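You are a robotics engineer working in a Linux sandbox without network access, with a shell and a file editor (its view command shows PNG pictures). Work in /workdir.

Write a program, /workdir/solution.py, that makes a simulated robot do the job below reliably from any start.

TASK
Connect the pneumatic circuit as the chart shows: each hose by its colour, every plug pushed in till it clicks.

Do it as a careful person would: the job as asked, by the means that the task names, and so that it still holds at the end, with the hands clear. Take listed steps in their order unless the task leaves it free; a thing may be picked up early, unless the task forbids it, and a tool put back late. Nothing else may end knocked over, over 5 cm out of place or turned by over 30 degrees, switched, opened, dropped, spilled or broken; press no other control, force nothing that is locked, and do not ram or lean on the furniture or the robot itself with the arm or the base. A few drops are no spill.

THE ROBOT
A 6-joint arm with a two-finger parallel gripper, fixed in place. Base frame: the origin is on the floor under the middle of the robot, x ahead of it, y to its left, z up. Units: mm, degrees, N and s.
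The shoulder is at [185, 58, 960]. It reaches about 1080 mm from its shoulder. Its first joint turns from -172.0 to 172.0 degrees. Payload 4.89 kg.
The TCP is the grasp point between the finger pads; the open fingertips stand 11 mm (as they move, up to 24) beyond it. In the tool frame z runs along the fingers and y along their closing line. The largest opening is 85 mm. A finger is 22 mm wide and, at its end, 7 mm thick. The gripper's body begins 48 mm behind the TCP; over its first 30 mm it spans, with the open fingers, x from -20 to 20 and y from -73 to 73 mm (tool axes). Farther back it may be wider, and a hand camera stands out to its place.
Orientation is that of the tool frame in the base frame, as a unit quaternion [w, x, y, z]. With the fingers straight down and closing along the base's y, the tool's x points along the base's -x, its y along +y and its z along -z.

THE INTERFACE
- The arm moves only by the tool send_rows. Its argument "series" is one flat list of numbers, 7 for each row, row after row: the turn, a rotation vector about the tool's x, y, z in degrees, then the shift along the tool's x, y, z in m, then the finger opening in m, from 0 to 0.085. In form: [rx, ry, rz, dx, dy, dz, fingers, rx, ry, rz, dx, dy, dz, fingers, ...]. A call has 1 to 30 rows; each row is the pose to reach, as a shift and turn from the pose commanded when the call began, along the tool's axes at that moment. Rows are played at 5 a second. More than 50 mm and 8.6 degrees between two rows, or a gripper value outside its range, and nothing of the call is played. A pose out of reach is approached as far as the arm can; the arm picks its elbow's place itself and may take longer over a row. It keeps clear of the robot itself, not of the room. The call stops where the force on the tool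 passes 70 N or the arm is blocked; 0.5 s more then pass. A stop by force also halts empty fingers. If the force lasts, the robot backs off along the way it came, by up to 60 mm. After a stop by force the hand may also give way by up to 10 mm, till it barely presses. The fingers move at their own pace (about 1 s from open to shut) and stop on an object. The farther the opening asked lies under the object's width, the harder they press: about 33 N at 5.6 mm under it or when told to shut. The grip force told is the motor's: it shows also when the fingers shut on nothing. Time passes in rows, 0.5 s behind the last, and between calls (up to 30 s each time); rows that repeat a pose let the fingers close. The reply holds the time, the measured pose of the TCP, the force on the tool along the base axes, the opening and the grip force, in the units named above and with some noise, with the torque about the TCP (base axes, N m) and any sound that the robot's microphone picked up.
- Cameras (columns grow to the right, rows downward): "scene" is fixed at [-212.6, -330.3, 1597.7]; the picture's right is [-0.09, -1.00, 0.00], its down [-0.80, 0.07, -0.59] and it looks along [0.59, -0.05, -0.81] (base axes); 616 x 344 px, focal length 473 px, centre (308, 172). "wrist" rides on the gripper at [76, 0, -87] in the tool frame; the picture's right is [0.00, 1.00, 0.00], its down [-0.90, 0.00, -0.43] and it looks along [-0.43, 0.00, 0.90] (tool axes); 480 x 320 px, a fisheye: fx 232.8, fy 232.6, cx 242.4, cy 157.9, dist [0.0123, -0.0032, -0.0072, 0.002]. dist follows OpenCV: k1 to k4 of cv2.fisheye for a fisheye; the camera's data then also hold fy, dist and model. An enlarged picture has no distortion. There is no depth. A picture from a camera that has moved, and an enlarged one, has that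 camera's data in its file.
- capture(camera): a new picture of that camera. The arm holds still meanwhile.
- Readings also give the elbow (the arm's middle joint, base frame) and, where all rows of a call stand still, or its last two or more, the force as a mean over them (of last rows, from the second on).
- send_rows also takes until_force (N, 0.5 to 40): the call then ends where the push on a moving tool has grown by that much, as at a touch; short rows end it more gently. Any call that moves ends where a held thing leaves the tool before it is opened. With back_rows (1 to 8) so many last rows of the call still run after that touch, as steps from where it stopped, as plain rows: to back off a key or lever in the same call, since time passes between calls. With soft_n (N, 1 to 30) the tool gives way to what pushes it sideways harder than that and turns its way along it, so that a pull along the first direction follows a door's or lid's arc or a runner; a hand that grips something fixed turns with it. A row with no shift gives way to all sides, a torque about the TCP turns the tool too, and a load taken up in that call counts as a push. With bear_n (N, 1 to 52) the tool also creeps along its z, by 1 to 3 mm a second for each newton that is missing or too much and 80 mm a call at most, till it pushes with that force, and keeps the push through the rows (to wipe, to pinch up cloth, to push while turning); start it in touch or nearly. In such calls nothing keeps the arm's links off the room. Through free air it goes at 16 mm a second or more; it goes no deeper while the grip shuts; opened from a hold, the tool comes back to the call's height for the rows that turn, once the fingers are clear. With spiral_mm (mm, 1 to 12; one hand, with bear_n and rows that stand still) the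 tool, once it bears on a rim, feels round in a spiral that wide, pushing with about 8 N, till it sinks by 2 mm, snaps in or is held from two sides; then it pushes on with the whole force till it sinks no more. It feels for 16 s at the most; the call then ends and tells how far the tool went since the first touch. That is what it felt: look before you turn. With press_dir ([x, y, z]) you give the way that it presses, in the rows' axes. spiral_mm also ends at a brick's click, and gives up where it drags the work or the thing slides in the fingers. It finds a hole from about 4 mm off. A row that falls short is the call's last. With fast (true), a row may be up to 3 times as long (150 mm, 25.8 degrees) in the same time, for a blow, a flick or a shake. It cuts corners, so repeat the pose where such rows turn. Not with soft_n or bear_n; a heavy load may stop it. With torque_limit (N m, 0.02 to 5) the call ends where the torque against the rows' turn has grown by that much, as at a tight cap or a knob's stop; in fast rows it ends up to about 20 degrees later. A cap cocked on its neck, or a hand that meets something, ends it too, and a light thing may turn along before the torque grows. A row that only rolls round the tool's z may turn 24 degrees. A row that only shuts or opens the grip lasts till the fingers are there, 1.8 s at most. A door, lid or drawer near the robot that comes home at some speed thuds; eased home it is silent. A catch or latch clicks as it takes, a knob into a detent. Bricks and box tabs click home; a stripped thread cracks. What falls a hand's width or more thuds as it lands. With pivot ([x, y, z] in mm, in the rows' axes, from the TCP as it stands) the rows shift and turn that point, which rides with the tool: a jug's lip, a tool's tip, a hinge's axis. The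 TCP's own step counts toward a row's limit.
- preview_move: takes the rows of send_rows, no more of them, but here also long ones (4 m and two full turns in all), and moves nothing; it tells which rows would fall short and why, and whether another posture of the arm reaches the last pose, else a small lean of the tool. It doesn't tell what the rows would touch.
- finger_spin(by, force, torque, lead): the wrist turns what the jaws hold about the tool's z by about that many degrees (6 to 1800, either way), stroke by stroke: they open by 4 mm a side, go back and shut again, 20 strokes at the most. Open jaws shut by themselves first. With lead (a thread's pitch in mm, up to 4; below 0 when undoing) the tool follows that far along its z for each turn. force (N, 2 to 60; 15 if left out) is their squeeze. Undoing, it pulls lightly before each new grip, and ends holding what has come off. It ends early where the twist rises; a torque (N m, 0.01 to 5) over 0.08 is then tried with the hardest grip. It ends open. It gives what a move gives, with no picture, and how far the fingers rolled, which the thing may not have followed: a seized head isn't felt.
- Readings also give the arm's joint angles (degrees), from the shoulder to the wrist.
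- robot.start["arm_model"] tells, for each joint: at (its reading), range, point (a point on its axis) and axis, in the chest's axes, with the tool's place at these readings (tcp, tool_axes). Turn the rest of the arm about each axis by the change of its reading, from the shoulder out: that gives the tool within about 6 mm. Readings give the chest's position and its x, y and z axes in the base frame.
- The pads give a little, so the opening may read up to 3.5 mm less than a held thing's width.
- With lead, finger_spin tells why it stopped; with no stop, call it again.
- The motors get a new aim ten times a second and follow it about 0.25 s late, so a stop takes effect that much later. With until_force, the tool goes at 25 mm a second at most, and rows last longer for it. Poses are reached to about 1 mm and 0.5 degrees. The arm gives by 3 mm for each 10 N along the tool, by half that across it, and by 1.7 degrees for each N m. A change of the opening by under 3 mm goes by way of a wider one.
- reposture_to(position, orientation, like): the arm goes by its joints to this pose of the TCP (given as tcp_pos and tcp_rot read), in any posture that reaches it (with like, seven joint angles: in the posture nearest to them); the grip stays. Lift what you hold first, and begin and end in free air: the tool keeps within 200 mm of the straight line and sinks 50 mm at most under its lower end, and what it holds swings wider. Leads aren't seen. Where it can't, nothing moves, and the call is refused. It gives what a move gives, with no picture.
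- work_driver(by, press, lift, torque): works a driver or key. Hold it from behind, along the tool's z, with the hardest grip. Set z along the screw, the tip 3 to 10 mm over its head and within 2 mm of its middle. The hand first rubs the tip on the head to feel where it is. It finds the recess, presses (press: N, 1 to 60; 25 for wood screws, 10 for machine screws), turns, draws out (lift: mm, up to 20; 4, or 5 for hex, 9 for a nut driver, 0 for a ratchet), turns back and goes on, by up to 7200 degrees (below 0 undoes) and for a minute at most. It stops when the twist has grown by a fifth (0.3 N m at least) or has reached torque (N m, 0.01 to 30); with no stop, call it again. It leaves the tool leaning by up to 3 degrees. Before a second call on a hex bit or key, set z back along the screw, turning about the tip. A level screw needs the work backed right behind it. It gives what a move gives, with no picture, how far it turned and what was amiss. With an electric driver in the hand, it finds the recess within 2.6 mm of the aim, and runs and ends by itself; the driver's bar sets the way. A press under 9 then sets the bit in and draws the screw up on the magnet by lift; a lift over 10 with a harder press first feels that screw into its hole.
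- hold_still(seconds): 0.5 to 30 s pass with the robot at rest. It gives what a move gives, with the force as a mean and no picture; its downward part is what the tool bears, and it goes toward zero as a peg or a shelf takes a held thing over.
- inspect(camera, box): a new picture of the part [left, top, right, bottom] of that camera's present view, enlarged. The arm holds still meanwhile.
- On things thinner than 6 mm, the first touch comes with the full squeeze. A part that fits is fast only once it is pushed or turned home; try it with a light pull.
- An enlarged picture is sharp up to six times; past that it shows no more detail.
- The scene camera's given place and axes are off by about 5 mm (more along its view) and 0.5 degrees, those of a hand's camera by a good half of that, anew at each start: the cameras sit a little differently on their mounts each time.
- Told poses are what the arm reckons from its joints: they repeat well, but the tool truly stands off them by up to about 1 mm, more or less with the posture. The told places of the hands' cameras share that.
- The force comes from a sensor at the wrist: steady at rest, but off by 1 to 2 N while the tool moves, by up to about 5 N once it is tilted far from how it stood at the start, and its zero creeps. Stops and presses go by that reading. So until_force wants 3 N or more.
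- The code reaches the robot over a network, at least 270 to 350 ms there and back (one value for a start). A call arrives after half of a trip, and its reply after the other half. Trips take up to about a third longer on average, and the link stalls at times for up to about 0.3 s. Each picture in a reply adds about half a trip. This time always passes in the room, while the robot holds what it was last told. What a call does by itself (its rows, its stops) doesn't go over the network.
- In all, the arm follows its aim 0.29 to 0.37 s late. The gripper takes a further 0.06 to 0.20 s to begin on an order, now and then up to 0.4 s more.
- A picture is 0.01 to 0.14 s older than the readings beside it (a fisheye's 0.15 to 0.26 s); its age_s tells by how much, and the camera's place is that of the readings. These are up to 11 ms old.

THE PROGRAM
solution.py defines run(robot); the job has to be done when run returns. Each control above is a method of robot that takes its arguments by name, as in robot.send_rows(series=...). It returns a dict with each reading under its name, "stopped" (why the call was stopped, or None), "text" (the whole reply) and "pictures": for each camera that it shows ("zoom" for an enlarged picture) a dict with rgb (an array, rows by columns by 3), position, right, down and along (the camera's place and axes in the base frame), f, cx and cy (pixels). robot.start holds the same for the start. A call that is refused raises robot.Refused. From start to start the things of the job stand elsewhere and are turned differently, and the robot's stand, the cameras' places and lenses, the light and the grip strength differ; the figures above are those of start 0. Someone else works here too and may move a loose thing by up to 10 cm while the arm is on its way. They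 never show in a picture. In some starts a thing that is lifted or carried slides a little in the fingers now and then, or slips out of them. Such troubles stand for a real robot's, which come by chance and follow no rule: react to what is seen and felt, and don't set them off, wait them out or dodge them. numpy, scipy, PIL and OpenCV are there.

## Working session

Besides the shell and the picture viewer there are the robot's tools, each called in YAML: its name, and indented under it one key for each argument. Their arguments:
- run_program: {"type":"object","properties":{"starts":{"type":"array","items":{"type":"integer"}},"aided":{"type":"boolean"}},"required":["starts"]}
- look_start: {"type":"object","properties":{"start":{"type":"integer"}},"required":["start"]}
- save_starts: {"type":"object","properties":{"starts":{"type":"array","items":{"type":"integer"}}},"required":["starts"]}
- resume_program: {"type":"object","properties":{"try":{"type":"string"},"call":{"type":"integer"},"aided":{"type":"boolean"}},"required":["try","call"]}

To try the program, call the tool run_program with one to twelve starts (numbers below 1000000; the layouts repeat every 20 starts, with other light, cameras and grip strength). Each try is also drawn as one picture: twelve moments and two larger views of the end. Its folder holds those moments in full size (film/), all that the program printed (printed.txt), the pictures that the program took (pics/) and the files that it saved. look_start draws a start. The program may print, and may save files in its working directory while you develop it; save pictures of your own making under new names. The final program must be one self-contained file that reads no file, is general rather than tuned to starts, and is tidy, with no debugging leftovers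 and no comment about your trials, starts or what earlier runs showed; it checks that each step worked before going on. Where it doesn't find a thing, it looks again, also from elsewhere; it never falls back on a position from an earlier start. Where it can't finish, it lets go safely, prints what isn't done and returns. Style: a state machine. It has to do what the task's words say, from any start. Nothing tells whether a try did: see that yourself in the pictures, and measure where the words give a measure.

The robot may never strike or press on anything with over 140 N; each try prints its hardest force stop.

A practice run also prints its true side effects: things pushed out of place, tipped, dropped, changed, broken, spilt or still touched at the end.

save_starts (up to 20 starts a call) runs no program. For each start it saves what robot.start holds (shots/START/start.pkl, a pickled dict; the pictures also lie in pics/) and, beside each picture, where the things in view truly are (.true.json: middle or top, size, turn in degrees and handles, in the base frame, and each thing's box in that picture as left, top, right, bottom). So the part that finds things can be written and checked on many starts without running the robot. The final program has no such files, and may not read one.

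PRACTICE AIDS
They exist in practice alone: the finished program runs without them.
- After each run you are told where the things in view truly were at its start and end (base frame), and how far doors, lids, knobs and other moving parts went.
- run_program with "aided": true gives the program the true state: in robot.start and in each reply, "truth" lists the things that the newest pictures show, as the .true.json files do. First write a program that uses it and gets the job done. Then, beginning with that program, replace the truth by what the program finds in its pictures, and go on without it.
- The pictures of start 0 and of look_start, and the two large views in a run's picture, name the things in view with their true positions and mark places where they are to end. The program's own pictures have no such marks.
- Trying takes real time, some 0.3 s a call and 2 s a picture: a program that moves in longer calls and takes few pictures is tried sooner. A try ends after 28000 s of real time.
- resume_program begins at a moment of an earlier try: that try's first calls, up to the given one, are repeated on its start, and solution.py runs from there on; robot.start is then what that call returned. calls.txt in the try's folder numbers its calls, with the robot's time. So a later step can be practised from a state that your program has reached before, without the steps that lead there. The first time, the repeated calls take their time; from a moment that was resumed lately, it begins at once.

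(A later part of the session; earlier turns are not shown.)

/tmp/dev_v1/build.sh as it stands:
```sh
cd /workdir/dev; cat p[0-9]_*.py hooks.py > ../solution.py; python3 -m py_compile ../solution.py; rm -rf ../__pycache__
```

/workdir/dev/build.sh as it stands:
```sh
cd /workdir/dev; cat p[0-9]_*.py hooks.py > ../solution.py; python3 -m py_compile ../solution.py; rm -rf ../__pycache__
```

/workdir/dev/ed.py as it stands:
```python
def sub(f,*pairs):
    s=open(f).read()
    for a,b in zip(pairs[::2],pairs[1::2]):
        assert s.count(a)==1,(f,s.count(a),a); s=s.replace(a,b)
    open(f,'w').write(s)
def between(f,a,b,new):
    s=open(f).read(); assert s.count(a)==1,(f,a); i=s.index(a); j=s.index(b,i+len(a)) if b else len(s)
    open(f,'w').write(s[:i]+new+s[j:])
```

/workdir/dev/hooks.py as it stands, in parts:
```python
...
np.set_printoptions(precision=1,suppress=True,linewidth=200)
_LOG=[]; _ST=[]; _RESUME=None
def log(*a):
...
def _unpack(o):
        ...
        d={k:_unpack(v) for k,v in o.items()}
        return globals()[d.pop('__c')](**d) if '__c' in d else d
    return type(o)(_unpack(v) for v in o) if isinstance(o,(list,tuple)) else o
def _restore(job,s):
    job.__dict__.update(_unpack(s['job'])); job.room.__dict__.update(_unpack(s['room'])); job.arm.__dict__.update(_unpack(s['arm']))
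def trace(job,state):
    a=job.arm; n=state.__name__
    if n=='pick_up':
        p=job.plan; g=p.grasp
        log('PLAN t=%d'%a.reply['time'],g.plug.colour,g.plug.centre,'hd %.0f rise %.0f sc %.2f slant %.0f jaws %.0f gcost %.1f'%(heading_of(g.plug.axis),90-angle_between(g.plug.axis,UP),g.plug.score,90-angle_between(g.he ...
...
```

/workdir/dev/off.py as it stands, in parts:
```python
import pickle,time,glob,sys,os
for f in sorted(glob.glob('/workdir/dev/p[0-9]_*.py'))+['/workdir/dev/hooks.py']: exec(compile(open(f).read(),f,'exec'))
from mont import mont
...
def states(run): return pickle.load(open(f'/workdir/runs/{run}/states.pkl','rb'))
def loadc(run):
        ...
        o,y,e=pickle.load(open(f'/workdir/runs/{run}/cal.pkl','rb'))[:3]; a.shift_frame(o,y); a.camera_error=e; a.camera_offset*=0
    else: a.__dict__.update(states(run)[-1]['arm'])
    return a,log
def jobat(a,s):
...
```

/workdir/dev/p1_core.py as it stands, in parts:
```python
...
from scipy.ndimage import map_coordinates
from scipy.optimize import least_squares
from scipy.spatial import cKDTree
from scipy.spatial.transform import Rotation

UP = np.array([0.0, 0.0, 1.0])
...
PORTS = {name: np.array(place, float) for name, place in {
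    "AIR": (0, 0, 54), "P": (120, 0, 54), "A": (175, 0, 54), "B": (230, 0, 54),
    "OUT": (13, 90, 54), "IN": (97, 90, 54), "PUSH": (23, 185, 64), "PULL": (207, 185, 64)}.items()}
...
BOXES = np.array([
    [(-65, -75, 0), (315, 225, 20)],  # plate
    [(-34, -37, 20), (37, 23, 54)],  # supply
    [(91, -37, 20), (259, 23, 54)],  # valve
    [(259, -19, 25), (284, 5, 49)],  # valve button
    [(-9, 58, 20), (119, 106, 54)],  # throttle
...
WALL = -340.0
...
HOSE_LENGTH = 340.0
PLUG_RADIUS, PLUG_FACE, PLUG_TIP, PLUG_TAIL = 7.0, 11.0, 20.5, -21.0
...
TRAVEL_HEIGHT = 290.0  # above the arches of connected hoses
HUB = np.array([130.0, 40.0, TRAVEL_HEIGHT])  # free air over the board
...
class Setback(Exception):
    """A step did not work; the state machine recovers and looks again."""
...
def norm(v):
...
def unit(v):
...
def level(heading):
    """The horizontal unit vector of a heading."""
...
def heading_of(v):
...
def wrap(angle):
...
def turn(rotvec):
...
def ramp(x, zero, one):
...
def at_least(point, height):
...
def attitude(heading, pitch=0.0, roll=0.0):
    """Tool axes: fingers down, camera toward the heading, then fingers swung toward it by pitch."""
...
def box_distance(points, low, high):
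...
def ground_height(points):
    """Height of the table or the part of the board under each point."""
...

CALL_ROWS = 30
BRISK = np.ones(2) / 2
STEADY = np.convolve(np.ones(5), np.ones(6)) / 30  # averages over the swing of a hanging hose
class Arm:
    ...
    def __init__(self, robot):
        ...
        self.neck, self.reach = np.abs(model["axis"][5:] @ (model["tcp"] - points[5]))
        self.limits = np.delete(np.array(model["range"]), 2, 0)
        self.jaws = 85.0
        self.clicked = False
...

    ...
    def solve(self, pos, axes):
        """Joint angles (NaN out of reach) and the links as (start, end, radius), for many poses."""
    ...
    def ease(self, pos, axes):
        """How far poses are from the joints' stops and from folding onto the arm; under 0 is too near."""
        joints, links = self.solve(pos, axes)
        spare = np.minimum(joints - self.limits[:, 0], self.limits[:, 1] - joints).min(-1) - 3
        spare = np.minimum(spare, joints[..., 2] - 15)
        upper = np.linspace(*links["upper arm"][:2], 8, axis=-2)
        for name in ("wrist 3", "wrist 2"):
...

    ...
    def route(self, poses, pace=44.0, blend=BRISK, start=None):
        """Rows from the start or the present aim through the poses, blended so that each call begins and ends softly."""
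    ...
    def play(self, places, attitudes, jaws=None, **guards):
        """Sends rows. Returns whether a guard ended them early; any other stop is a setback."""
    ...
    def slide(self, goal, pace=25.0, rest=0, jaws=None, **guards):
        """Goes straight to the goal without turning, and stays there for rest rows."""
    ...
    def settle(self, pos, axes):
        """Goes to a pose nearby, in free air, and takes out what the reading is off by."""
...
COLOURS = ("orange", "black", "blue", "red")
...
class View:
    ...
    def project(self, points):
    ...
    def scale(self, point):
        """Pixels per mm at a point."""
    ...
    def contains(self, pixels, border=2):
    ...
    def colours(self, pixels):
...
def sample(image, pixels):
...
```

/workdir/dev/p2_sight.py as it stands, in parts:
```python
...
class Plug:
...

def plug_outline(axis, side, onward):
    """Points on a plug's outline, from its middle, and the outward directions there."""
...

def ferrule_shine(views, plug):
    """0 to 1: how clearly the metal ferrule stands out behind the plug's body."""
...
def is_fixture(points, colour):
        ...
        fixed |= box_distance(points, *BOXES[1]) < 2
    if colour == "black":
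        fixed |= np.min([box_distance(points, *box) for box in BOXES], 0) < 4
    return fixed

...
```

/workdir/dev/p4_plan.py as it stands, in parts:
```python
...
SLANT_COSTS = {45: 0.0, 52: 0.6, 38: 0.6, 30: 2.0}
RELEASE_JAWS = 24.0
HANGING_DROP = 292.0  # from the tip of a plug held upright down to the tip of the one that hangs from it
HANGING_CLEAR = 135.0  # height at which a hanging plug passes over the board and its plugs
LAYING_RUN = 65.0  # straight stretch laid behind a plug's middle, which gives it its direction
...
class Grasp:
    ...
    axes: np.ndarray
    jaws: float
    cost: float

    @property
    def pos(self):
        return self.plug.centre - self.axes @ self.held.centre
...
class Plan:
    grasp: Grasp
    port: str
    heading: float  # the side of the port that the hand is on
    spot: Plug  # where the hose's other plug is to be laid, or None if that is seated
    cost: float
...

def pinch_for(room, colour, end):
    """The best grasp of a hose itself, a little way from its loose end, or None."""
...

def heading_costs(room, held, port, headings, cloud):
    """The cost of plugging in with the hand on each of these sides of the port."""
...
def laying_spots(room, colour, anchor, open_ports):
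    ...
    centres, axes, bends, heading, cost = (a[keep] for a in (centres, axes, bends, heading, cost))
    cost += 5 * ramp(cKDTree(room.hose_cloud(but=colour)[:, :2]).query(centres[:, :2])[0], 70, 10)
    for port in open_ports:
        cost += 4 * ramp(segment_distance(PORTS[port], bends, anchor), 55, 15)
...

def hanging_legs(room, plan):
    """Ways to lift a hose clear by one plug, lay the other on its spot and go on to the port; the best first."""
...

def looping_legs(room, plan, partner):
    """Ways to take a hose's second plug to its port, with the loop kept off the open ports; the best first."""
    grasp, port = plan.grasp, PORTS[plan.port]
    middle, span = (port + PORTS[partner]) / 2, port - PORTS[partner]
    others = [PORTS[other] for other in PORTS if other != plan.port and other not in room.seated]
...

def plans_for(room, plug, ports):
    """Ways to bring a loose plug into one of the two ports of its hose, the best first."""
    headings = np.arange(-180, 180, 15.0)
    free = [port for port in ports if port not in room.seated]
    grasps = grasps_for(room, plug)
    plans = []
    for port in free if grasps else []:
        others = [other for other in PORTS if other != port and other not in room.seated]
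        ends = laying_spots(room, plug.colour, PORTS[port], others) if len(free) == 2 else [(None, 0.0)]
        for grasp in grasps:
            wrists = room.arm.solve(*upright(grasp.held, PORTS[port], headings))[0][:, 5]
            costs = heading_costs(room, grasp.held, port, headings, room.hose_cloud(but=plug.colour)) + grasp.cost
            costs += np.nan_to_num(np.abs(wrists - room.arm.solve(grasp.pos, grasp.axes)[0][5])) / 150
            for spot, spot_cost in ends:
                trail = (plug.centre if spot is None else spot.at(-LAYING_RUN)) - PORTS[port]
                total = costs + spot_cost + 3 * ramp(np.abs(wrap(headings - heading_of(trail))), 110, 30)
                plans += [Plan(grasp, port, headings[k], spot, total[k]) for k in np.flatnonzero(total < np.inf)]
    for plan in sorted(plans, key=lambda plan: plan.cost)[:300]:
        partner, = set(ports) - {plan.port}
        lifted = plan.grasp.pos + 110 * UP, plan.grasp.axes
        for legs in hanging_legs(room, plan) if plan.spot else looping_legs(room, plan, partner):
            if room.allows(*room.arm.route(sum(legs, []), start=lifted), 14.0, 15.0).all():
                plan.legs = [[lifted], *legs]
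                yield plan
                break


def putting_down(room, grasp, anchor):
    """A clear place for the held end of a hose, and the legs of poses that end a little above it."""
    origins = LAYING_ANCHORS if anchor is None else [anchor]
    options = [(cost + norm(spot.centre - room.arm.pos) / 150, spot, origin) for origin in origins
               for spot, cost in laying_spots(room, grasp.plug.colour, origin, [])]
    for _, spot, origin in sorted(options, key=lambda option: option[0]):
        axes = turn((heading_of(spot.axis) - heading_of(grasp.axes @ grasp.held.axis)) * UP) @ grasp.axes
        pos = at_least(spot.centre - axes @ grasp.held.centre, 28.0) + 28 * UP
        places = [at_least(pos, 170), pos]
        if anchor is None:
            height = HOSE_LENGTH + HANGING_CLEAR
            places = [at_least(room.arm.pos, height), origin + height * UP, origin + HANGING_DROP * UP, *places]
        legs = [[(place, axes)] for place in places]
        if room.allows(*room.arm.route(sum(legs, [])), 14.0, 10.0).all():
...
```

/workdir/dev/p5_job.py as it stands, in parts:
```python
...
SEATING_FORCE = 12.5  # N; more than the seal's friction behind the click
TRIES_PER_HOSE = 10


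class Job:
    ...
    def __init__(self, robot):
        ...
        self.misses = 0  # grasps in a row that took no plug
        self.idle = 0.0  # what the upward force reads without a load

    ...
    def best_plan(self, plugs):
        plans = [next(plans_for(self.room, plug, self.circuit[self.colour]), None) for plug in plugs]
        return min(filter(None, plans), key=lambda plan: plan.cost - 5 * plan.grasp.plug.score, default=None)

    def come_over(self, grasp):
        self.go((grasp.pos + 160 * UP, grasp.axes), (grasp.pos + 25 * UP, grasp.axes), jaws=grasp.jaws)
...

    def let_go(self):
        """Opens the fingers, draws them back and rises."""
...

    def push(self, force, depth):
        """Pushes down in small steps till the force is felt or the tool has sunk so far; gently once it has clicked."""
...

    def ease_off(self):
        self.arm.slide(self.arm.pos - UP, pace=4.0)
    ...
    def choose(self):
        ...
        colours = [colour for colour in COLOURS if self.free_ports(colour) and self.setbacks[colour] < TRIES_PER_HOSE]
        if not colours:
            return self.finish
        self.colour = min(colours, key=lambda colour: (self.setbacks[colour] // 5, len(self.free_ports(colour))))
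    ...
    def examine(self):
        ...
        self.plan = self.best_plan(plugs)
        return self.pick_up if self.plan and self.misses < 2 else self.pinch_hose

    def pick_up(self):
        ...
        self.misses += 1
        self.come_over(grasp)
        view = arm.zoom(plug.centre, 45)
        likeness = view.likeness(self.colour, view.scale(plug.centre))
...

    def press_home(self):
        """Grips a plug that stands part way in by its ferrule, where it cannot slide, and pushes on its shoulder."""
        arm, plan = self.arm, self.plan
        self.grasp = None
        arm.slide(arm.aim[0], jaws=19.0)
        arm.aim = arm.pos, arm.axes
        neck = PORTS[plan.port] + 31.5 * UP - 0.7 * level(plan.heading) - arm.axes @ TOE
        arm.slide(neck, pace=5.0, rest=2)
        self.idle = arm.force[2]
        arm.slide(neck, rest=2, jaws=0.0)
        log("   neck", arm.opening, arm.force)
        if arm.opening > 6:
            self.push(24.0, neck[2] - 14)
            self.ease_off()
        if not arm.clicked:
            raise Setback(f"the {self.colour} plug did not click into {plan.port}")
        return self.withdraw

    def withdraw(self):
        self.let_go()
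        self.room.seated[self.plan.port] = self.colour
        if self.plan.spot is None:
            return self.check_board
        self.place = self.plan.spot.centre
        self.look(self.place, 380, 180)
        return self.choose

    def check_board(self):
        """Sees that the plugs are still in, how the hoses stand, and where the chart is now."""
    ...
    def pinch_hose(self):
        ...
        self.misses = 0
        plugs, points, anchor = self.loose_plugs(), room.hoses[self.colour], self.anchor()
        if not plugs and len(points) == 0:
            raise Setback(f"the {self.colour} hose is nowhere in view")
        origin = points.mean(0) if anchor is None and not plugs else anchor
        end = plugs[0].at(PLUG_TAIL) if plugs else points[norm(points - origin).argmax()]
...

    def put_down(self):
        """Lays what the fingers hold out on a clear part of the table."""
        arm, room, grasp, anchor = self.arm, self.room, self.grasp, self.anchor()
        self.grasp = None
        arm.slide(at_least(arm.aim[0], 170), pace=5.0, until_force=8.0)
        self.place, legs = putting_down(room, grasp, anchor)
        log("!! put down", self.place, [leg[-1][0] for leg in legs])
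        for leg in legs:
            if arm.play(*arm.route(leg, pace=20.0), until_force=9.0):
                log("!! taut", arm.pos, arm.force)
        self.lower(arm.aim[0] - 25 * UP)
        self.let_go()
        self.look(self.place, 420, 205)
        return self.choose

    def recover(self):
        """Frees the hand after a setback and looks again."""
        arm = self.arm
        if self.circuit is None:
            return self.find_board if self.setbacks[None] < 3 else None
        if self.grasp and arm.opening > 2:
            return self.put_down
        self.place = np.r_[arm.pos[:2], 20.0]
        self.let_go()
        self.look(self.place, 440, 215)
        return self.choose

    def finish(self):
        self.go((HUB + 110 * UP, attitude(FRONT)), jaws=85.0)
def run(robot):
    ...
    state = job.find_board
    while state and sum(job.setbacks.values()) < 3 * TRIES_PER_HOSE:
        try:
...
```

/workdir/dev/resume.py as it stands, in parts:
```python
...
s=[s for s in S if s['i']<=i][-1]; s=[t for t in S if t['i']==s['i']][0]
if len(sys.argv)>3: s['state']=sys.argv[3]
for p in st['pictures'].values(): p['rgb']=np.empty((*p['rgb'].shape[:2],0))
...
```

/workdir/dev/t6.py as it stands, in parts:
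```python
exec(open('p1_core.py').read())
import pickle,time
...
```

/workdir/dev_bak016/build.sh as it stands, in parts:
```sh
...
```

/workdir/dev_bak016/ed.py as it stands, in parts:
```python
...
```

View /workdir/pics/m.png

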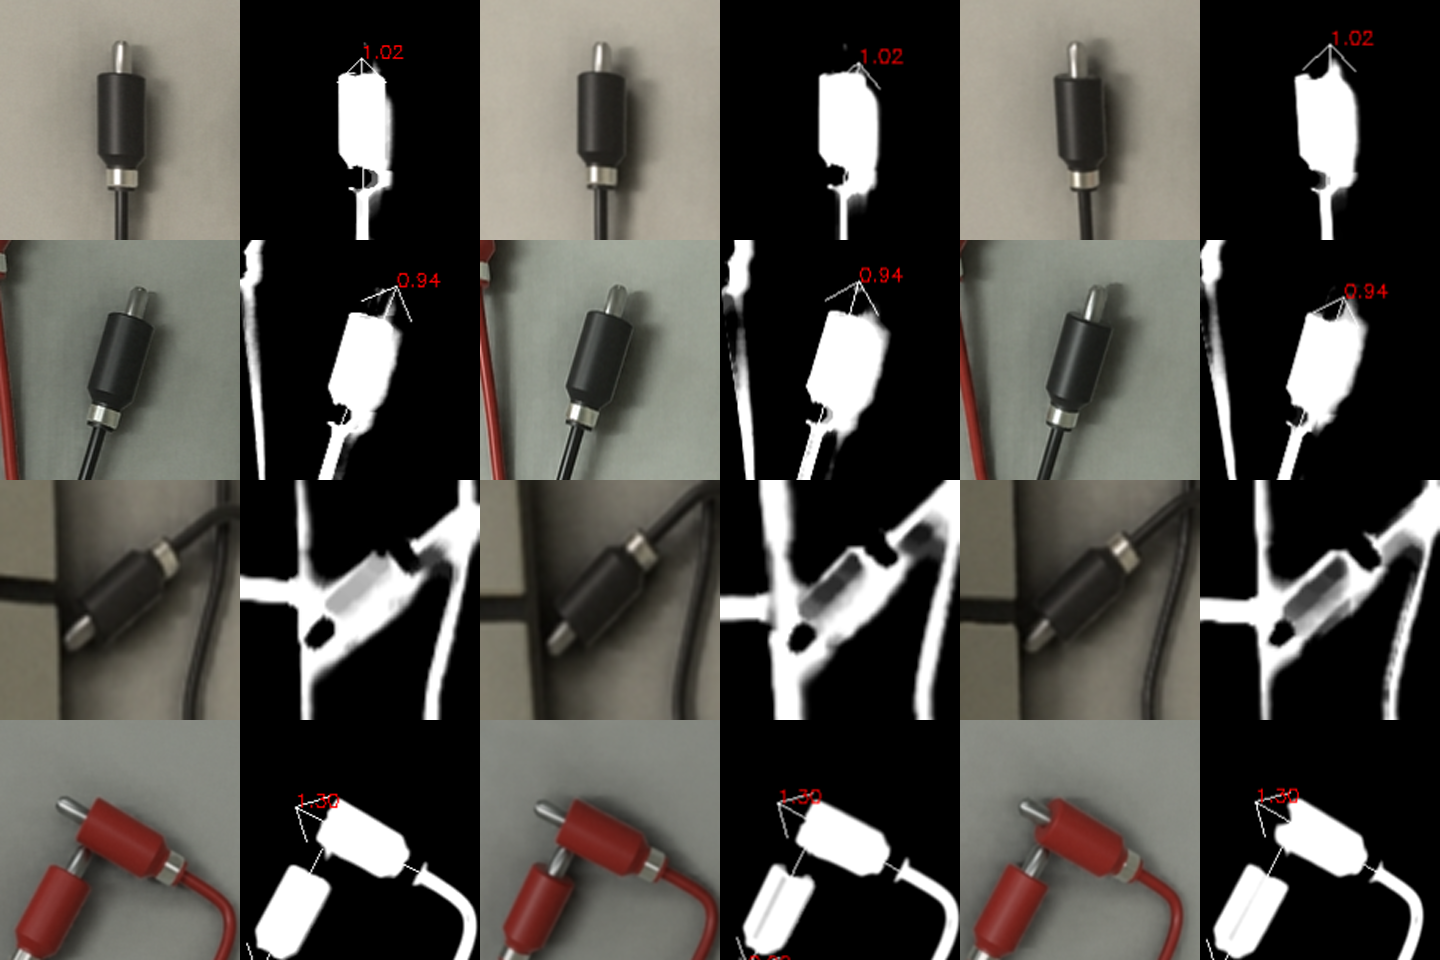

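```bash
cd /workdir/dev; python3 - <<'E'
from ed import *
between('p2_sight.py','def plug_outline(','def ferrule_shine','''def plug_outline(axis, sight):
    """Points on a plug's outline, from its middle, the outward directions there, and the picture's two ways."""
    side = unit(np.cross(axis, sight))
    onward, rim = np.cross(sight, side), np.cross(axis, side)
    rim *= np.sign(rim @ onward)
    points, outward = [], []
    for out in (side, -side):
        for along, radius in [*((along, 6.85) for along in range(-9, 10, 3)), (-17.3, 4.5), (-23, 1.9)]:
            points.append(along * axis + radius * out)
            outward.append(out)
        points.append(-12.5 * axis + 5.7 * out)
        outward.append(unit(out - 0.8 * onward))
        for across in (3.8, 4.6, 5.4):
            points.append(PLUG_FACE * axis + across * out + np.sqrt(6.6 ** 2 - across ** 2) * rim)
            outward.append(onward)
    return np.array(points), np.array(outward), side, onward


def outline_shift(view, likeness, centre, axis, span):
    """The shift and the new side direction that lay a plug's outline on the edges within a span of it.

    Edges are those of the likeness or, without one, the sharp edges of the picture itself.
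    """
    sight = unit(centre - view.pos)
    points, outward, side, onward = plug_outline(axis, sight)
    steps = np.linspace(-span, span, 25)
    lines = view.project(centre + points + steps[:, None, None] * outward)
    if likeness is None:
        change = norm(np.gradient(np.sqrt(view.colours(lines)), axis=0))
    else:
        change = np.maximum(0, -np.gradient(sample(likeness, lines), axis=0))
    offsets = steps @ change ** 4 / ((change ** 4).sum(0) + 1e-12)
    trust = weights = ramp(change.sum(0), 0.05, 0.3) * view.contains(lines[12])
    effect = np.column_stack([outward @ side, outward @ onward, (outward * np.cross(sight, points)).sum(1)])
    for _ in range(5):
        x = np.linalg.solve(effect.T * weights @ effect + 0.02 * np.eye(3), effect.T * weights @ offsets)
        weights = trust / (1 + ((effect @ x - offsets) / (0.25 * span)) ** 2)
    return x[0] * side + x[1] * onward, unit(side + x[2] * onward)


def follow_outline(views, guides, centre, axis, span, flat):
    """One step toward the middle and axis of a plug that agree with its outline in all the views."""
    shifts, sides = np.swapaxes([outline_shift(*seen, centre, axis, span) for seen in zip(views, guides)], 0, 1)
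    sights = unit([centre - view.pos for view in views])
    centre = centre + np.linalg.solve((len(views) + 0.002) * np.eye(3) - sights.T @ sights, shifts.sum(0))
    axis = unit(np.linalg.solve(sides.T @ sides + 0.01 * np.eye(3), axis))
    if flat:
        sight = sights.sum(0) / sights[:, 2].sum()
        return centre + sight * (ground_height(centre) + PLUG_RADIUS - centre[2]), unit(axis - sight * axis[2])
    return centre, axis


def sharpest_place(views, centre, axis, reach):
    """The middle and axis nearby at which a plug's outline is sharpest, unlike its shadow's, and that sharpness."""
    moves = reach * np.array(list(itertools.product(*(np.linspace(-1, 1, count) for count in (13, 7, 9)))))
    shifts, turns = moves[:, :2] @ [unit(np.cross(UP, axis)), 0.6 * axis], turn(4 * moves[:, 2:] * UP)
    sharpness = 0.0
    for view in views:
        points, outward, _, _ = plug_outline(axis, unit(centre - view.pos))
        step = max(0.35, 0.8 / view.scale(centre)) * outward
        lines = centre + shifts[:, None] + np.array([points - step, points + step])[:, None] @ np.swapaxes(turns, 1, 2)
        change = norm(np.diff(np.sqrt(view.colours(view.project(lines))), axis=0)[0])
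        sharpness += (change / (change + 0.15)).mean(1) / len(views)
    k = sharpness.argmax()
    return centre + shifts[k], turns[k] @ axis, sharpness[k]


def fit_plug(views, maps, colour, centre, axis):
    """The plug near a guess, with a score for how well it fits; it lies flat unless the views tell otherwise."""
    fits = []
    for flat, favour in ((True, 1.07), (False, 1.0)):
        place = centre, axis
        for _ in range(2):
            place = follow_outline(views, maps, *place, 3.0, flat)
        place = sharpest_place(views, *place, 3.0)[:2]
        for span in (1.8, 1.2):
            place = follow_outline(views, [None] * len(views), *place, span, flat)
        fits.append((favour * sharpest_place(views, *place, 0.1)[2], place))
    plug = Plug(*max(fits, key=lambda fit: fit[0])[1], colour)
    plug.score = plug_scores(views, maps, plug.centre, plug.axis) + 0.4 * (ferrule_shine(views, plug) - 1)
    return plug


''')
E
OMP_NUM_THREADS=1 python3 bench.py
```

```text
OFF 21 213 black [197.0, 60.0, 33.0] 59 [-1.2, -0.9, -5.7] 9 0.6
OFF 21 425 red [-197.0, 136.0, 9.0] 95 [-1.0, -1.7, -1.6] 13 1.3
MISS 24 21 survey black [334.0, -46.0, 7.0] 90
MISS 24 137 put_down black [-85.0, 74.0, 7.0] 90
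MISS 24 182 withdraw black [-107.0, 355.0, 7.0] 90
MISS 24 280 recover black [-107.0, 355.0, 7.0] 90
OFF 26 64 orange [367.0, 198.0, 10.0] 82 [1.0, -0.6, -2.8] 8 1.3
OFF 27 143 black [-107.0, 255.0, 9.0] 78 [-0.4, 0.7, -1.9] 12 1.1
OFF 28 297 red [497.0, 32.0, 9.0] 100 [-0.4, 0.1, -2.0] 35 1.3
MISS 30 311 withdraw red [-71.0, 194.0, 19.0] 26
MISS 30 341 examine red [-71.0, 194.0, 19.0] 26
MISS 30 348 recover red [-71.0, 194.0, 19.0] 26
MISS 30 421 examine red [-71.0, 194.0, 19.0] 26
MISS 30 429 recover red [-71.0, 194.0, 19.0] 26
MISS 30 496 examine red [-71.0, 194.0, 19.0] 26
MISS 30 503 recover red [-71.0, 194.0, 19.0] 26
MISS 30 551 pinch_hose red [-71.0, 194.0, 19.0] 26
MISS 34 166 examine black [199.0, 127.0, 28.0] 93
0 132 [[0.25, 0.72, 1.62], [0.03, 0.44, 1.14], [0.07, 0.38, 1.35], [1.21, 1.3, 1.3]]
1 42 [[0.23, 0.76, 1.5], [0.03, 0.44, 1.33], [0.11, 0.49, 4.13], [0.87, 1.1, 1.26]]
142.90759325027466
```

```bash
cd /workdir/dev; python3 - <<'E'
from ed import *
sub('p2_sight.py',"""    moves = reach * np.array(list(itertools.product(*(np.linspace(-1, 1, count) for count in (13, 7, 9)))))
""","""    moves = np.array(list(itertools.product(*(np.arange(-reach, reach + 0.1, step) for step in (0.5, 1.0, 0.75)))))
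""","sharpest_place(views, *place, 0.1)","sharpest_place(views, *place, 0.0)")
exec(open('off.py').read())
for run in sorted(glob.glob('../runs/016_*')):
    S=states(run[8:]); P=np.vstack([s['room']['hoses']['black'] for s in S]); P=np.unique(P[P[:,0]<-285].round(),axis=0)
    Q=np.vstack([s['room']['hoses'][c] for s in S[:5] for c in COLOURS if c!='black'])
    print(run[8:],len(P),len(P) and (P[np.argsort(P[:,1])[[0,len(P)//2,-1]]].tolist()),Q[:,0].min())
E
```

```text
016_start20 0 0 -287.49351056403714
016_start21 544 [[-339.0, -51.0, 2.0], [-337.0, 172.0, 3.0], [-337.0, 516.0, 2.0]] -330.2633497833806
016_start22 4 [[-339.0, 266.0, 0.0], [-337.0, 270.0, 3.0], [-340.0, 274.0, 0.0]] -249.7127645797024
016_start24 862 [[-332.0, -58.0, 15.0], [-337.0, 245.0, 3.0], [-334.0, 480.0, 9.0]] -294.47905856031906
016_start25 805 [[-337.0, -75.0, 3.0], [-335.0, 222.0, 8.0], [-338.0, 501.0, 3.0]] -208.98873550543397
016_start26 0 0 -260.6266617774069
016_start27 3 [[-336.0, 269.0, 3.0], [-334.0, 270.0, 6.0], [-336.0, 274.0, 4.0]] -281.62427647744346
016_start28 573 [[-339.0, -60.0, -1.0], [-337.0, 180.0, 3.0], [-337.0, 483.0, 3.0]] -252.896175024046
016_start3 154 [[-339.0, -55.0, 0.0], [-339.0, 120.0, 0.0], [-339.0, 342.0, 2.0]] -262.1510268587638
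016_start30 857 [[-339.0, -63.0, -3.0], [-338.0, 319.0, -3.0], [-338.0, 512.0, 0.0]] -249.36767447916577
016_start31 0 0 -304.66941796509303
016_start34 92 [[-339.0, 32.0, 0.0], [-339.0, 183.0, 2.0], [-339.0, 275.0, 0.0]] -169.41551530865314
```

```bash
cd /workdir/dev; grep -n "np.arange(-reach" p2_sight.py | head -2; python3 - <<'E'
from ed import *
sub('p1_core.py',"from scipy.optimize import least_squares\n","from scipy.optimize import least_squares\nfrom scipy.sparse.csgraph import dijkstra\n",
"CALL_ROWS = 30\n","""FREE_RANGES = np.array([(-108, 180), (-180, 180), (12, 160), (-180, 250), (23, 147), (-180, 180)])  # clear of the body
CALL_ROWS = 30
""",
"""        self.limits = np.delete(np.array(model["range"]), 2, 0)
""","""        self.limits = np.clip(np.delete(model["range"], 2, 0), FREE_RANGES[:, :1], FREE_RANGES[:, 1:])
""",
"""from the joints' stops and from folding onto the arm; under""","""from the joints' limits, the stand and folding onto the arm; under""",
"""        spare = np.minimum(spare, joints[..., 2] - 15)
""","""        cuff = links["forearm"][0] - self.shoulder
        spare = np.minimum(spare, joints[..., 0] + 105 - 5 * ramp(cuff[..., 2], 380, 460))
        spare = np.minimum(spare, np.maximum(cuff[..., 2] + 75, norm(cuff[..., :2]) - 300) / 2)
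""")
sub('p2_sight.py',"""    if colour == "black":
        fixed |= np.min([box_distance(points, *box) for box in BOXES], 0) < 4
""","""    if colour == "black":
        fixed |= (x < WALL + 14) | (np.min([box_distance(points, *box) for box in BOXES], 0) < 4)
""")
sub('p4_plan.py',"""    jaws: float
    cost: float

    @property""","""    jaws: float
    cost: float
    leash: float = 0.85 * HOSE_LENGTH  # how far the hand may go from the hose's other end

    @property""",
"""    cost += 5 * ramp(cKDTree(room.hose_cloud(but=colour)[:, :2]).query(centres[:, :2])[0], 70, 10)
""","""    cloud = room.hose_cloud(but=colour)
    cost += 5 * ramp(cKDTree(cloud[:, :2]).query(centres[:, :2])[0], 70, 10) + 3 * ramp(room.chart_distance(centres), 200, 90)
    cost += 2 * ramp(segment_distance(cloud[cloud[:, 2] > 40][::5, None], bends, anchor).min(0, initial=99), 35, 10)
""")
between('p4_plan.py','def pinch_for(','def heading_costs','''def along_hose(points, start):
    """How far each point is from the start along the hose; stretches that are not seen count threefold."""
    nodes = np.vstack([start, points])
    steps = norm(nodes[:, None] - nodes)
    return dijkstra(np.maximum(steps, 3 * steps - 40), indices=0)[1:]


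def loose_end(points, anchor):
    """The end of what is seen of a hose, away from the port that it is plugged into, if any."""
    start = points[norm(points[:, None] - points).sum(0).argmin()] if anchor is None else anchor + 2 * ROOT
    along = along_hose(points, start)
    return points[np.where(along < HOSE_LENGTH + 40, along, -along).argmax()]


def pinch_for(room, colour, end, anchor, shunned):
    """The best grasp of a hose itself, a little way from its loose end and off the shunned places, or None."""
    own, cloud = room.hoses[colour], room.hose_cloud()
    to_end = along_hose(own, end)
    leashes = 0.85 * (HOSE_LENGTH - to_end)
    if anchor is not None:
        leashes = np.maximum(np.minimum(leashes, 0.75 * along_hose(own, anchor + ROOT)), norm(own - anchor - ROOT))
    options = []
    for k in np.flatnonzero((to_end > 25) & (to_end < HOSE_LENGTH))[::3]:
        near = own[norm(own - own[k]) < 14]
        middle = near.mean(0)
        _, spread, directions = np.linalg.svd((near - middle) * [1, 1, 0])
        if len(near) < 8 or spread[1] > 0.3 * spread[0] or middle[2] < ground_height(middle) - 4:
            continue
        onward = directions[0] * np.sign(directions[0] @ (near[to_end[norm(own - own[k]) < 14].argmin()] - middle))
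        plug = Plug(middle + (min(to_end[k], 70) - PLUG_TAIL) * onward, onward, colour)
        axes = attitude(heading_of(onward) + np.array([0.0, 180.0]))
        pos = at_least(middle - 12 * UP, ground_height(middle) + 1) + TOE[2] * UP
        others = cloud[segment_distance(cloud, middle - 30 * onward, middle + 30 * onward) > 5]
        costs = descent_costs(room, np.array([pos, pos]), axes, 19.0, others, None)
        costs += abs(to_end[k] - 45) / 25 + 6 * sum(norm(place - pos) < 25 for place in shunned)
        options += [Grasp(plug, plug.held_by(pos, way), way, 19.0, cost, leashes[k])
                    for way, cost in zip(axes, costs) if cost < np.inf]
    return min(options, key=lambda grasp: grasp.cost, default=None)


''')
sub('p4_plan.py',"RELEASE_JAWS = 24.0\n","RELEASE_JAWS = 24.0\nROOT = (PLUG_FACE - PLUG_TAIL) * UP  # from a port to where the hose leaves its plug\n")
between('p4_plan.py','def hanging_legs(','def looping_legs','''def hanging_legs(room, plan, ceiling):
    """Ways to carry a hose by one plug over all arches up to the ceiling, lay its other plug and go on to the port."""
    grasp, spot, port = plan.grasp, plan.spot, PORTS[plan.port]
    cloud = room.hose_cloud(but=grasp.plug.colour)
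    touch = spot.at(PLUG_TIP) * [1, 1, 0] + 30 * level(plan.heading) + HANGING_DROP * UP
    bend = touch - (LAYING_RUN + PLUG_TIP) * (spot.axis + UP)
    over = at_least(port + 75 * UP, min(cloud[segment_distance(cloud, bend, port) < 45, 2].max(initial=0) + 20, 200))
    laying = [touch + 30 * (spot.axis + UP), bend, over, port + 40 * UP]
    for share in (0.0, 0.2, 0.4):
        track = np.linspace((1 - share) * grasp.plug.at(-70) + share * HUB, laying[0], 7)
        arches = np.array([cloud[norm((cloud - knot)[:, :2]) < 100, 2].max(initial=0) for knot in track])
        arches = np.minimum(np.maximum.accumulate(arches), np.maximum.accumulate(arches[::-1])[::-1])
        track[:, 2] = HANGING_DROP + np.clip(arches + 25, HANGING_CLEAR, ceiling)
        yield [[upright(grasp.held, tip, plan.heading) for tip in leg] for leg in (track[:1], track[1:], laying)]


''')
between('p4_plan.py','def plans_for(',None,'''def plans_for(room, plug, ports):
    """Ways to bring a loose plug into one of the two ports of its hose, the best first, still without their legs."""
    headings = np.arange(-180, 180, 15.0)
    grasps = grasps_for(room, plug)
    plans = []
    for port, partner in itertools.permutations(ports):
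        if port in room.seated or not grasps:
            continue
        if partner in room.seated:
            inside = 6 * ramp(np.abs(wrap(headings - heading_of(PORTS[partner] - PORTS[port]))), 100, 45)
            ends = [(None, plug.centre, inside)]
        else:
            others = [other for other in PORTS if other != port and other not in room.seated]
            ends = [(spot, spot.at(-LAYING_RUN), cost) for spot, cost in laying_spots(room, plug.colour, PORTS[port], others)]
        for grasp in grasps:
            wrists = room.arm.solve(*upright(grasp.held, PORTS[port], headings))[0][:, 5]
            costs = heading_costs(room, grasp.held, port, headings, room.hose_cloud(but=plug.colour)) + grasp.cost
            costs += np.nan_to_num(np.abs(wrists - room.arm.solve(grasp.pos, grasp.axes)[0][5])) / 150
            for spot, trail, cost in ends:
                total = costs + cost + 3 * ramp(np.abs(wrap(headings - heading_of(trail - PORTS[port]))), 110, 30)
                plans += [Plan(grasp, port, partner, headings[k], spot, total[k]) for k in np.flatnonzero(total < np.inf)]
    return sorted(plans, key=lambda plan: plan.cost)


def plan_for(room, plug, ports):
    """The best of the plans for a plug that the arm can carry out, or None."""
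    for ceiling, plan in itertools.product((260.0, 200.0, HANGING_CLEAR), plans_for(room, plug, ports)[:300]):
        lifted = plan.grasp.pos + 110 * UP, plan.grasp.axes
        for legs in hanging_legs(room, plan, ceiling) if plan.spot else looping_legs(room, plan):
            if room.allows(*room.arm.route(sum(legs, []), start=lifted), 14.0, 15.0).all():
                plan.legs = [[lifted], *legs]
                return plan
    return None


def setting_legs(room, grasp, spot, origin, anchored):
    """Legs that take the held end of a hose to a little above a spot; its other end is, or is laid, at the origin."""
    axes = turn((heading_of(spot.axis) - heading_of(grasp.plug.axis)) * UP) @ grasp.axes
    pos = spot.centre - axes @ grasp.held.centre
    pos = at_least(pos, ground_height(pos) + 28) + 28 * UP
    if anchored:
        offsets = np.array([at_least(room.arm.pos, 250), at_least(pos, 250), pos]) - origin - ROOT
        places = origin + ROOT + offsets * np.minimum(1, grasp.leash / norm(offsets))[:, None]
    else:
        height = HOSE_LENGTH + HANGING_CLEAR
        places = [at_least(room.arm.pos, height), origin + height * UP, origin + HANGING_DROP * UP, at_least(pos, 170), pos]
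    return [[(places[0], room.arm.aim[1])]] + [[(place, axes)] for place in places[1:]]


def putting_down(room, grasp, anchor):
    """A clear place for the held end of a hose, or else the place it came from, and the legs that lead there."""
    origins = LAYING_ANCHORS if anchor is None else [anchor]
    options = [(cost + norm(spot.centre - room.arm.pos) / 150, spot, origin) for origin in origins
               for spot, cost in laying_spots(room, grasp.plug.colour, origin, [])]
    options += [(50 + norm(grasp.plug.centre - origin), grasp.plug, origin) for origin in origins]
    for _, spot, origin in sorted(options, key=lambda option: option[0]):
        legs = setting_legs(room, grasp, spot, origin, anchor is not None)
        if room.allows(*room.arm.route(sum(legs, [])), 14.0, 5.0).all():
            return spot.centre, legs
    raise Setback("there is no clear place for the hose")
''')
sub('p4_plan.py',"def looping_legs(room, plan, partner):","def looping_legs(room, plan):",
"(port + PORTS[partner]) / 2, port - PORTS[partner]","(port + PORTS[plan.partner]) / 2, port - PORTS[plan.partner]",
"    port: str\n","    port: str\n    partner: str  # the port for the hose's other plug\n")
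sub('p5_job.py',"next(plans_for(self.room, plug, self.circuit[self.colour]), None)","plan_for(self.room, plug, self.circuit[self.colour])",
"""        self.idle = 0.0""","""        self.pinched = []  # places where the fingers have closed on a hose, or tried to
        self.idle = 0.0""",
"TRIES_PER_HOSE = 10\n","TRIES_PER_HOSE, TRIES = 12, 30\n",
"""        if not colours:
""","""        if not colours or sum(self.setbacks.values()) >= TRIES:
""","< 3 * TRIES_PER_HOSE:","< TRIES + 5:",
"""        return self.pick_up if self.plan and self.misses < 2 else self.pinch_hose
""","""        if self.plan is None or self.misses >= 2:
            return self.pinch_hose
        grasp = self.plan.grasp
        pinch = self.pinch_near(grasp.plug.at(PLUG_TAIL)) if grasp.cost > 7 else None
        return self.pinch_hose if pinch and pinch.cost < grasp.cost else self.pick_up
""",
"""    def come_over(self""","""    def pinch_near(self, end):
        return pinch_for(self.room, self.colour, end, self.anchor(), self.pinched)

    def come_over(self""")
between('p5_job.py','    def let_go(self','    def ease_off','''    def let_go(self, retreat):
        """Opens the fingers, draws them back so far and rises."""
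        arm = self.arm
        self.grasp = None
        arm.slide(arm.aim[0], jaws=max(arm.jaws, RELEASE_JAWS))
        arm.aim = arm.pos, arm.axes
        back = arm.pos - retreat * arm.axes[:, 2]
        poses = [(place, arm.axes) for place in (back, back + 80 * UP, at_least(back + 80 * UP, TRAVEL_HEIGHT))]
        poses = [pose for pose in poses if self.room.gaps(*pose, arm.jaws).min() > 0 and arm.ease(*pose) > -5]
        if poses and arm.pos[2] < TRAVEL_HEIGHT:
            arm.play(*arm.route(poses, pace=15.0))

    def push(self, force, depth, seating=SEATING_FORCE):
        """Pushes down in small steps till the force is felt or the tool has sunk so far; less once it has clicked."""
        arm = self.arm
        for _ in range(15):
            if arm.force[2] - self.idle > (min(force, seating) if arm.clicked else force) or arm.pos[2] < depth:
                break
            arm.slide(arm.aim[0] - 2.5 * UP, pace=1.3, rest=2)
            log("  push", arm.pos[2] - depth, arm.force[2] - self.idle, arm.clicked)

''')
between('p5_job.py','    def press_home(self','        self.room.seated[self.plan.port]','''    def press_home(self):
        """Grips a plug that stands part way in from above by its ferrule, and pushes squarely on its shoulder."""
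        arm, plan, plug = self.arm, self.plan, self.grasp.plug
        self.grasp = None
        arm.slide(arm.aim[0], jaws=RELEASE_JAWS)
        arm.aim = arm.pos, arm.axes
        neck, axes = PORTS[plan.port] + (31 + TOE[2]) * UP, attitude(plan.heading)
        arm.play(*arm.route([(neck, axes)], pace=5.0))
        arm.settle(neck, axes)
        arm.slide(arm.aim[0], rest=2)
        self.idle = arm.force[2]
        arm.slide(arm.aim[0], rest=2, jaws=0.0)
        log("   neck", arm.opening, arm.force)
        self.grasp = Grasp(plug, Plug.seated_in(plan.port).held_by(neck, axes), axes, RELEASE_JAWS, 0.0)
        for force in (24.0, 34.0):
            self.push(force, neck[2] - 10, seating=22.0)
            if not arm.clicked:
                circle = np.vstack([arm.aim[0] + 2 * level(np.arange(0, 361, 45.0)), [arm.aim[0]] * 3])
                arm.play(circle, np.tile(arm.aim[1], (len(circle), 1, 1)))
                log("!! wiggle", arm.pos[2] - neck[2], arm.force, arm.clicked)
        self.ease_off()
        if not arm.clicked:
            raise Setback(f"the {self.colour} plug did not click into {plan.port}")
        return self.withdraw

    def withdraw(self):
        self.let_go(35)
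''')
between('p5_job.py','        origin = points.mean(0)','        self.come_over(grasp)\n        self.lower(grasp.pos - 1.5','''        plug = min(plugs, key=lambda plug: norm(plug.centre - self.place), default=None)
        end = plug.at(PLUG_TAIL) if plug else loose_end(points, self.anchor())
        grasp = self.pinch_near(end)
        if grasp:
            self.look(grasp.pos - TOE[2] * UP, 330, 100)
            grasp = self.pinch_near(end)
        if grasp is None:
            raise Setback(f"the {self.colour} hose offers no hold")
        self.pinched.append(grasp.pos)
''')
sub('p5_job.py',"plugs, points, anchor = self.loose_plugs(), room.hoses[self.colour], self.anchor()","plugs, points = self.loose_plugs(), room.hoses[self.colour]")
between('p5_job.py','    def put_down(self','    def finish','''    def put_down(self):
        """Lays what the fingers hold out on a clear part of the table."""
        arm, grasp = self.arm, self.grasp
        self.grasp = None
        arm.slide(arm.aim[0] + 35 * UP, pace=5.0)
        self.place, legs = putting_down(self.room, grasp, self.anchor())
        log("!! put down", self.place, [leg[-1][0] for leg in legs])
        for leg in legs:
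            if arm.play(*arm.route(leg, pace=20.0), until_force=7.0):
                log("!! taut", arm.pos, arm.force)
        self.set_down()
        self.look(self.place, 420, 205)
        return self.choose

    def recover(self):
        """Frees the hand after a setback and looks again."""
        arm = self.arm
        if self.circuit is None:
            return self.find_board if self.setbacks[None] < 3 else None
        if self.grasp and arm.opening > 1:
            return self.put_down
        self.place = np.r_[arm.pos[:2], 20.0]
        self.set_down()
        self.look(self.place, 440, 215)
        return self.choose

''')
sub('p5_job.py',"    def push(self",'''    def set_down(self):
        """Lowers whatever the fingers hold to what is under it, and lets go."""
        arm = self.arm
        ground = np.r_[arm.aim[0][:2], ground_height(arm.pos) + 31]
        if arm.jaws == 0 and arm.opening > 1 and arm.pos[2] > ground[2] + 10:
            self.lower(ground)
        self.let_go(0)

    def push(self''')
sub('hooks.py',"job.arm.__dict__.update(_unpack(s['arm']))","job.arm.__dict__.update({k:v for k,v in _unpack(s['arm']).items() if k!='limits'})",
"        return globals()[d.pop('__c')](**d)","        if d.get('__c')=='Plan': d.setdefault('partner',None)\n        return globals()[d.pop('__c')](**d)")
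sub('off.py',"else: a.__dict__.update(states(run)[-1]['arm'])","else: a.__dict__.update({k:v for k,v in states(run)[-1]['arm'].items() if k!='limits'})")
E
cat > t32.py <<'E'
exec(open('off.py').read())
from multiprocessing import Pool
def one(run):
    a,lg=loadc(run); out=[]
    for s in states(run):
        if s['state']!='pick_up': continue
        j=jobat(a,s); o=j.plan; t0=time.time()
        pl=[q for q in j.room.plugs if norm(q.centre-o.grasp.plug.centre)<1]
        p=j.best_plan(pl); f=lambda p:'%s h%.0f c%.1f %s'%(p.port,p.heading,p.cost,'%s %.0f z%s'%(p.spot.centre[:2].astype(int),heading_of(p.spot.axis),[int(x[0][2]) for x in p.legs[1]+p.legs[2]][::2]) if p.spot else '')
        if not p or p.cost>o.cost+1 or p.cost>4 or time.time()-t0>2.5 or len(sys.argv)>2: out.append('%s %d %s %s | %s | %s %.1fs'%(run[9:],s['i'],j.colour,o.grasp.plug.centre.astype(int),f(o),p and f(p),time.time()-t0))
    return out
with Pool(2) as P:
    for o in P.map(one,[r[8:] for r in sorted(glob.glob('../runs/%s*'%sys.argv[1]))]): print('\n'.join(o))
E
OMP_NUM_THREADS=1 python3 t32.py 016_
```

```text
122:    moves = np.array(list(itertools.product(*(np.arange(-reach, reach + 0.1, step) for step in (0.5, 1.0, 0.75)))))
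20 32 orange [-139   76    7] | B h-150 c1.3 [475 -15] 0 z[481] | B h-150 c2.7 [475 -15] 0 z[477, 477, 481, 464] 0.7s
20 177 blue [-233  -46    7] | A h-150 c0.9 [430 -15] 0 z[493] | A h-150 c2.3 [430 -15] 0 z[493, 464, 464, 464] 1.0s
20 213 blue [430   8   7] | IN h-120 c1.0  | IN h-135 c2.9  0.1s
20 253 red [450  70   7] | AIR h-90 c1.4 [-200  135] 150 z[496] | AIR h-90 c4.0 [-200   60] 165 z[464, 480, 589, 464] 0.8s
21 32 orange [-145   35    7] | B h-120 c3.9 [385 180] 45 z[464] | PULL h-135 c5.3 [415  75] -30 z[464, 464, 478, 464] 0.9s
21 256 blue [-230   27    7] | A h-120 c2.1 [415 -30] 0 z[562] | A h-135 c4.1 [415 -30] 0 z[464, 589, 464, 464] 0.7s
21 275 blue [-224   23    7] | A h-120 c1.6 [415 -30] 0 z[562] | IN h-60 c3.5 [-170   15] -165 z[464, 464, 464, 464] 0.7s
22 177 blue [-189   72    7] | IN h-75 c2.0 [-170  105] -180 z[464] | IN h-60 c4.1 [-170   75] -180 z[464, 464, 464, 464] 0.9s
22 247 red [425  72   7] | AIR h-45 c8.5 [-200  135] 150 z[597] | AIR h-15 c10.2 [-215   90] 150 z[464, 589, 562, 464] 1.0s
22 266 red [425  72   7] | AIR h-45 c8.6 [-200  135] 150 z[597] | AIR h-15 c10.4 [-215   90] 150 z[464, 589, 562, 464] 0.9s
22 317 red [411 156   7] | AIR h-90 c1.3 [-200  135] 150 z[597] | AIR h-90 c3.4 [-215   90] 150 z[464, 589, 562, 464] 1.4s
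24 32 orange [-144   81    7] | PULL h-105 c0.1 [430 270] 15 z[464] | PULL h-105 c1.8 [445 255] 15 z[464, 464, 464, 464] 0.9s
24 105 black [383 -47  13] | PUSH h-75 c0.6 [-200  270] 150 z[464] | PUSH h-30 c1.8 [-170   30] -135 z[464, 464, 464, 464] 1.2s
24 160 black [-129  -52    7] | PUSH h-90 c1.3 [-200  270] 150 z[464] | OUT h-45 c2.4 [-185  -15] -150 z[464, 464, 464, 464] 1.5s
24 291 blue [-244   18    7] | A h-135 c1.1 [415 -30] 0 z[582] | A h-135 c3.1 [415 -30] 0 z[505, 582, 471, 464] 1.1s
24 327 blue [415  -5   7] | IN h-120 c1.0  | IN h105 c2.8  0.3s
24 364 red [530  21   7] | AIR h-90 c0.6 [-200  135] 150 z[510] | AIR h-90 c1.9 [-200  120] 150 z[464, 468, 513, 464] 1.5s
25 210 blue [426 -35   7] | IN h-120 c1.6  | IN h165 c3.7  0.1s
25 410 red [-170  150    7] | P h-105 c2.1  | P h-75 c3.6  0.2s
26 88 orange [370 198   7] | B h-60 c3.2  | B h-150 c6.3  0.1s
27 183 blue [-281  -62    7] | A h-135 c1.2 [415 -30] 0 z[465] | A h-135 c2.5 [415 -30] 0 z[464, 464, 465, 464] 0.8s
28 32 orange [-136  -18    7] | PULL h-105 c0.2 [445 210] 0 z[464] | PULL h-105 c2.4 [460 195] 0 z[464, 464, 464, 464] 1.1s
28 207 blue [-183  -47    7] | IN h-75 c1.9 [-170  105] -180 z[464] | IN h-60 c3.3 [-170   15] -165 z[464, 464, 464, 464] 0.7s
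3 197 blue [-208    0    7] | A h-120 c1.0 [415 -15] 0 z[466] | A h-120 c3.0 [415 -15] 0 z[464, 546, 466, 464] 0.9s
3 230 blue [393   8   7] | IN h-135 c0.9  | IN h-150 c2.2  0.3s
3 271 red [491  -3   7] | AIR h-75 c0.3 [-200  135] 150 z[594] | AIR h-75 c1.8 [-215   90] 165 z[464, 589, 558, 464] 1.1s
3 308 red [-171  155    7] | P h-90 c2.4  | P h-60 c3.6  0.2s
30 105 black [352  44   7] | OUT h-75 c0.3 [-200  195] 150 z[477] | OUT h-60 c2.3 [-215  165] 165 z[464, 477, 464, 464] 0.9s
30 180 black [158  91  27] | PUSH h150 c5.5  | PUSH h150 c5.5  0.2s
30 216 blue [-249  -61    7] | A h-150 c0.7 [430 -15] 0 z[538] | A h-150 c2.7 [430 -15] 0 z[464, 477, 538, 464] 1.2s
30 248 blue [423 -13   7] | IN h-105 c1.8  | IN h-150 c3.2  0.2s
30 575 red [-74 220  11] | P h-120 c9.0  | P h-60 c10.2  0.3s

34 171 black [197 102  27] | OUT h-15 c12.4 [-200  -15] -150 z[462] | OUT h0 c12.5 [-200  -15] -150 z[471, 462, 462, 462] 0.9s
34 249 blue [-106   48    7] | IN h0 c12.2 [-170   90] -180 z[462] | IN h0 c14.2 [-170   90] -180 z[462, 462, 462, 462] 0.6s
34 268 blue [-106   48    7] | IN h0 c16.2 [-170   90] -180 z[464] | IN h0 c17.4 [-170    0] -165 z[568, 464, 464, 464] 0.6s
34 319 blue [-182  183    9] | IN h15 c5.4 [-170   90] -180 z[462] | IN h15 c7.3 [-170   15] -165 z[462, 462, 462, 462] 0.6s
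```

```bash
cd /workdir/dev; python3 - <<'E'
from ed import *
sub('p4_plan.py',"PORTS[port]))), 100, 45)","PORTS[port]))), 85, 35)")
sub('hooks.py',"_RESUME=None","_RESUME=None; _MAX=999","    a=job.arm; n=state.__name__\n","    a=job.arm; n=state.__name__\n    if len(_ST)>=_MAX: raise KeyError('enough')\n")
open('resume.py','a').write("if len(sys.argv)>4: open('../solution.py','a').write('_MAX=%s\\n'%sys.argv[4])\n")
sub('resume.py',"if len(sys.argv)>3:","if len(sys.argv)>3 and sys.argv[3]!='-':")
E
python3 resume.py 016_start25 230 - 3
```

```text
resume 016_start25 call 230 press_home
```

resume_program:
  try: "016_start25"
  call: 230
  aided: true

```text
start 25: the program ran to its end; ended at 502 s after 17 calls; force stops 0; side effects: none; picture: runs/018_start25/film.png
truly, at the start (base frame, mm): red hose middle [370.0, -591.0, 743.0]; red hose plug middle [305.0, -505.0, 747.0], turned -129.0 degrees; red hose plug middle [272.0, -546.0, 747.0], turned -129.0 degrees; blue hose middle [821.0, -160.0, 743.0]; blue hose plug middle [748.0, -81.0, 747.0], turned -123.0 degrees; blue hose plug middle [719.0, -125.0, 747.0], turned -123.0 degrees; black hose middle [394.0, -468.0, 743.0]; black hose plug middle [314.0, -390.0, 747.0], turned -106.0 degrees; black hose plug middle [300.0, -440.0, 747.0], turned -106.0 degrees; orange hose middle [675.0, -100.0, 743.0]; orange hose plug middle [623.0, -12.0, 747.0], turned -145.0 degrees; orange hose plug middle [580.0, -42.0, 747.0], turned -145.0 degrees
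truly, at the end (base frame, mm): red hose middle [370.0, -591.0, 743.0]; red hose plug middle [305.0, -505.0, 747.0], turned -129.0 degrees; red hose plug middle [272.0, -546.0, 747.0], turned -129.0 degrees; blue hose middle [558.0, -306.0, 829.0]; blue hose plug middle [453.0, -284.0, 805.0], turned 175.0 degrees; blue hose plug middle [572.0, -292.0, 805.0], turned -125.0 degrees; black hose middle [659.0, -325.0, 832.0]; black hose plug middle [691.0, -307.0, 815.0], turned -115.0 degrees; black hose plug middle [631.0, -233.0, 805.0], turned -94.0 degrees; orange hose middle [521.0, -369.0, 816.0]; orange hose plug middle [414.0, -322.0, 805.0], turned -178.0 degrees; orange hose plug middle [562.0, -436.0, 816.0], turned -157.0 degrees; circuit chart middle [710.0, -551.0, 873.0], turned -133.0 degrees
CRASH
```

```bash
cd /workdir/dev; head -14 ../runs/018_start25/log.txt | cut -c1-150; python3 resume.py 016_start30 316 pinch_hose 12
```

```text
0 !! press_home
7    neck 8.10 [ 0.1  0.5 -0.3]
8   push 9.96 7.04 False
9   push 8.76 9.52 False
10   push 6.36 10.90 True
11   push 6.16 16.11 True
12   push 5.86 20.16 True
13   push 3.56 20.11 True
14   push 2.06 23.98 True
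17 !! CRASH Traceback (most recent call last):
  File "solution.py", line 1647, in run
    try: _run(r)
         ~~~~^^^
  File "solution.py", line 1587, in run
resume 016_start30 call 316 pinch_hose
```

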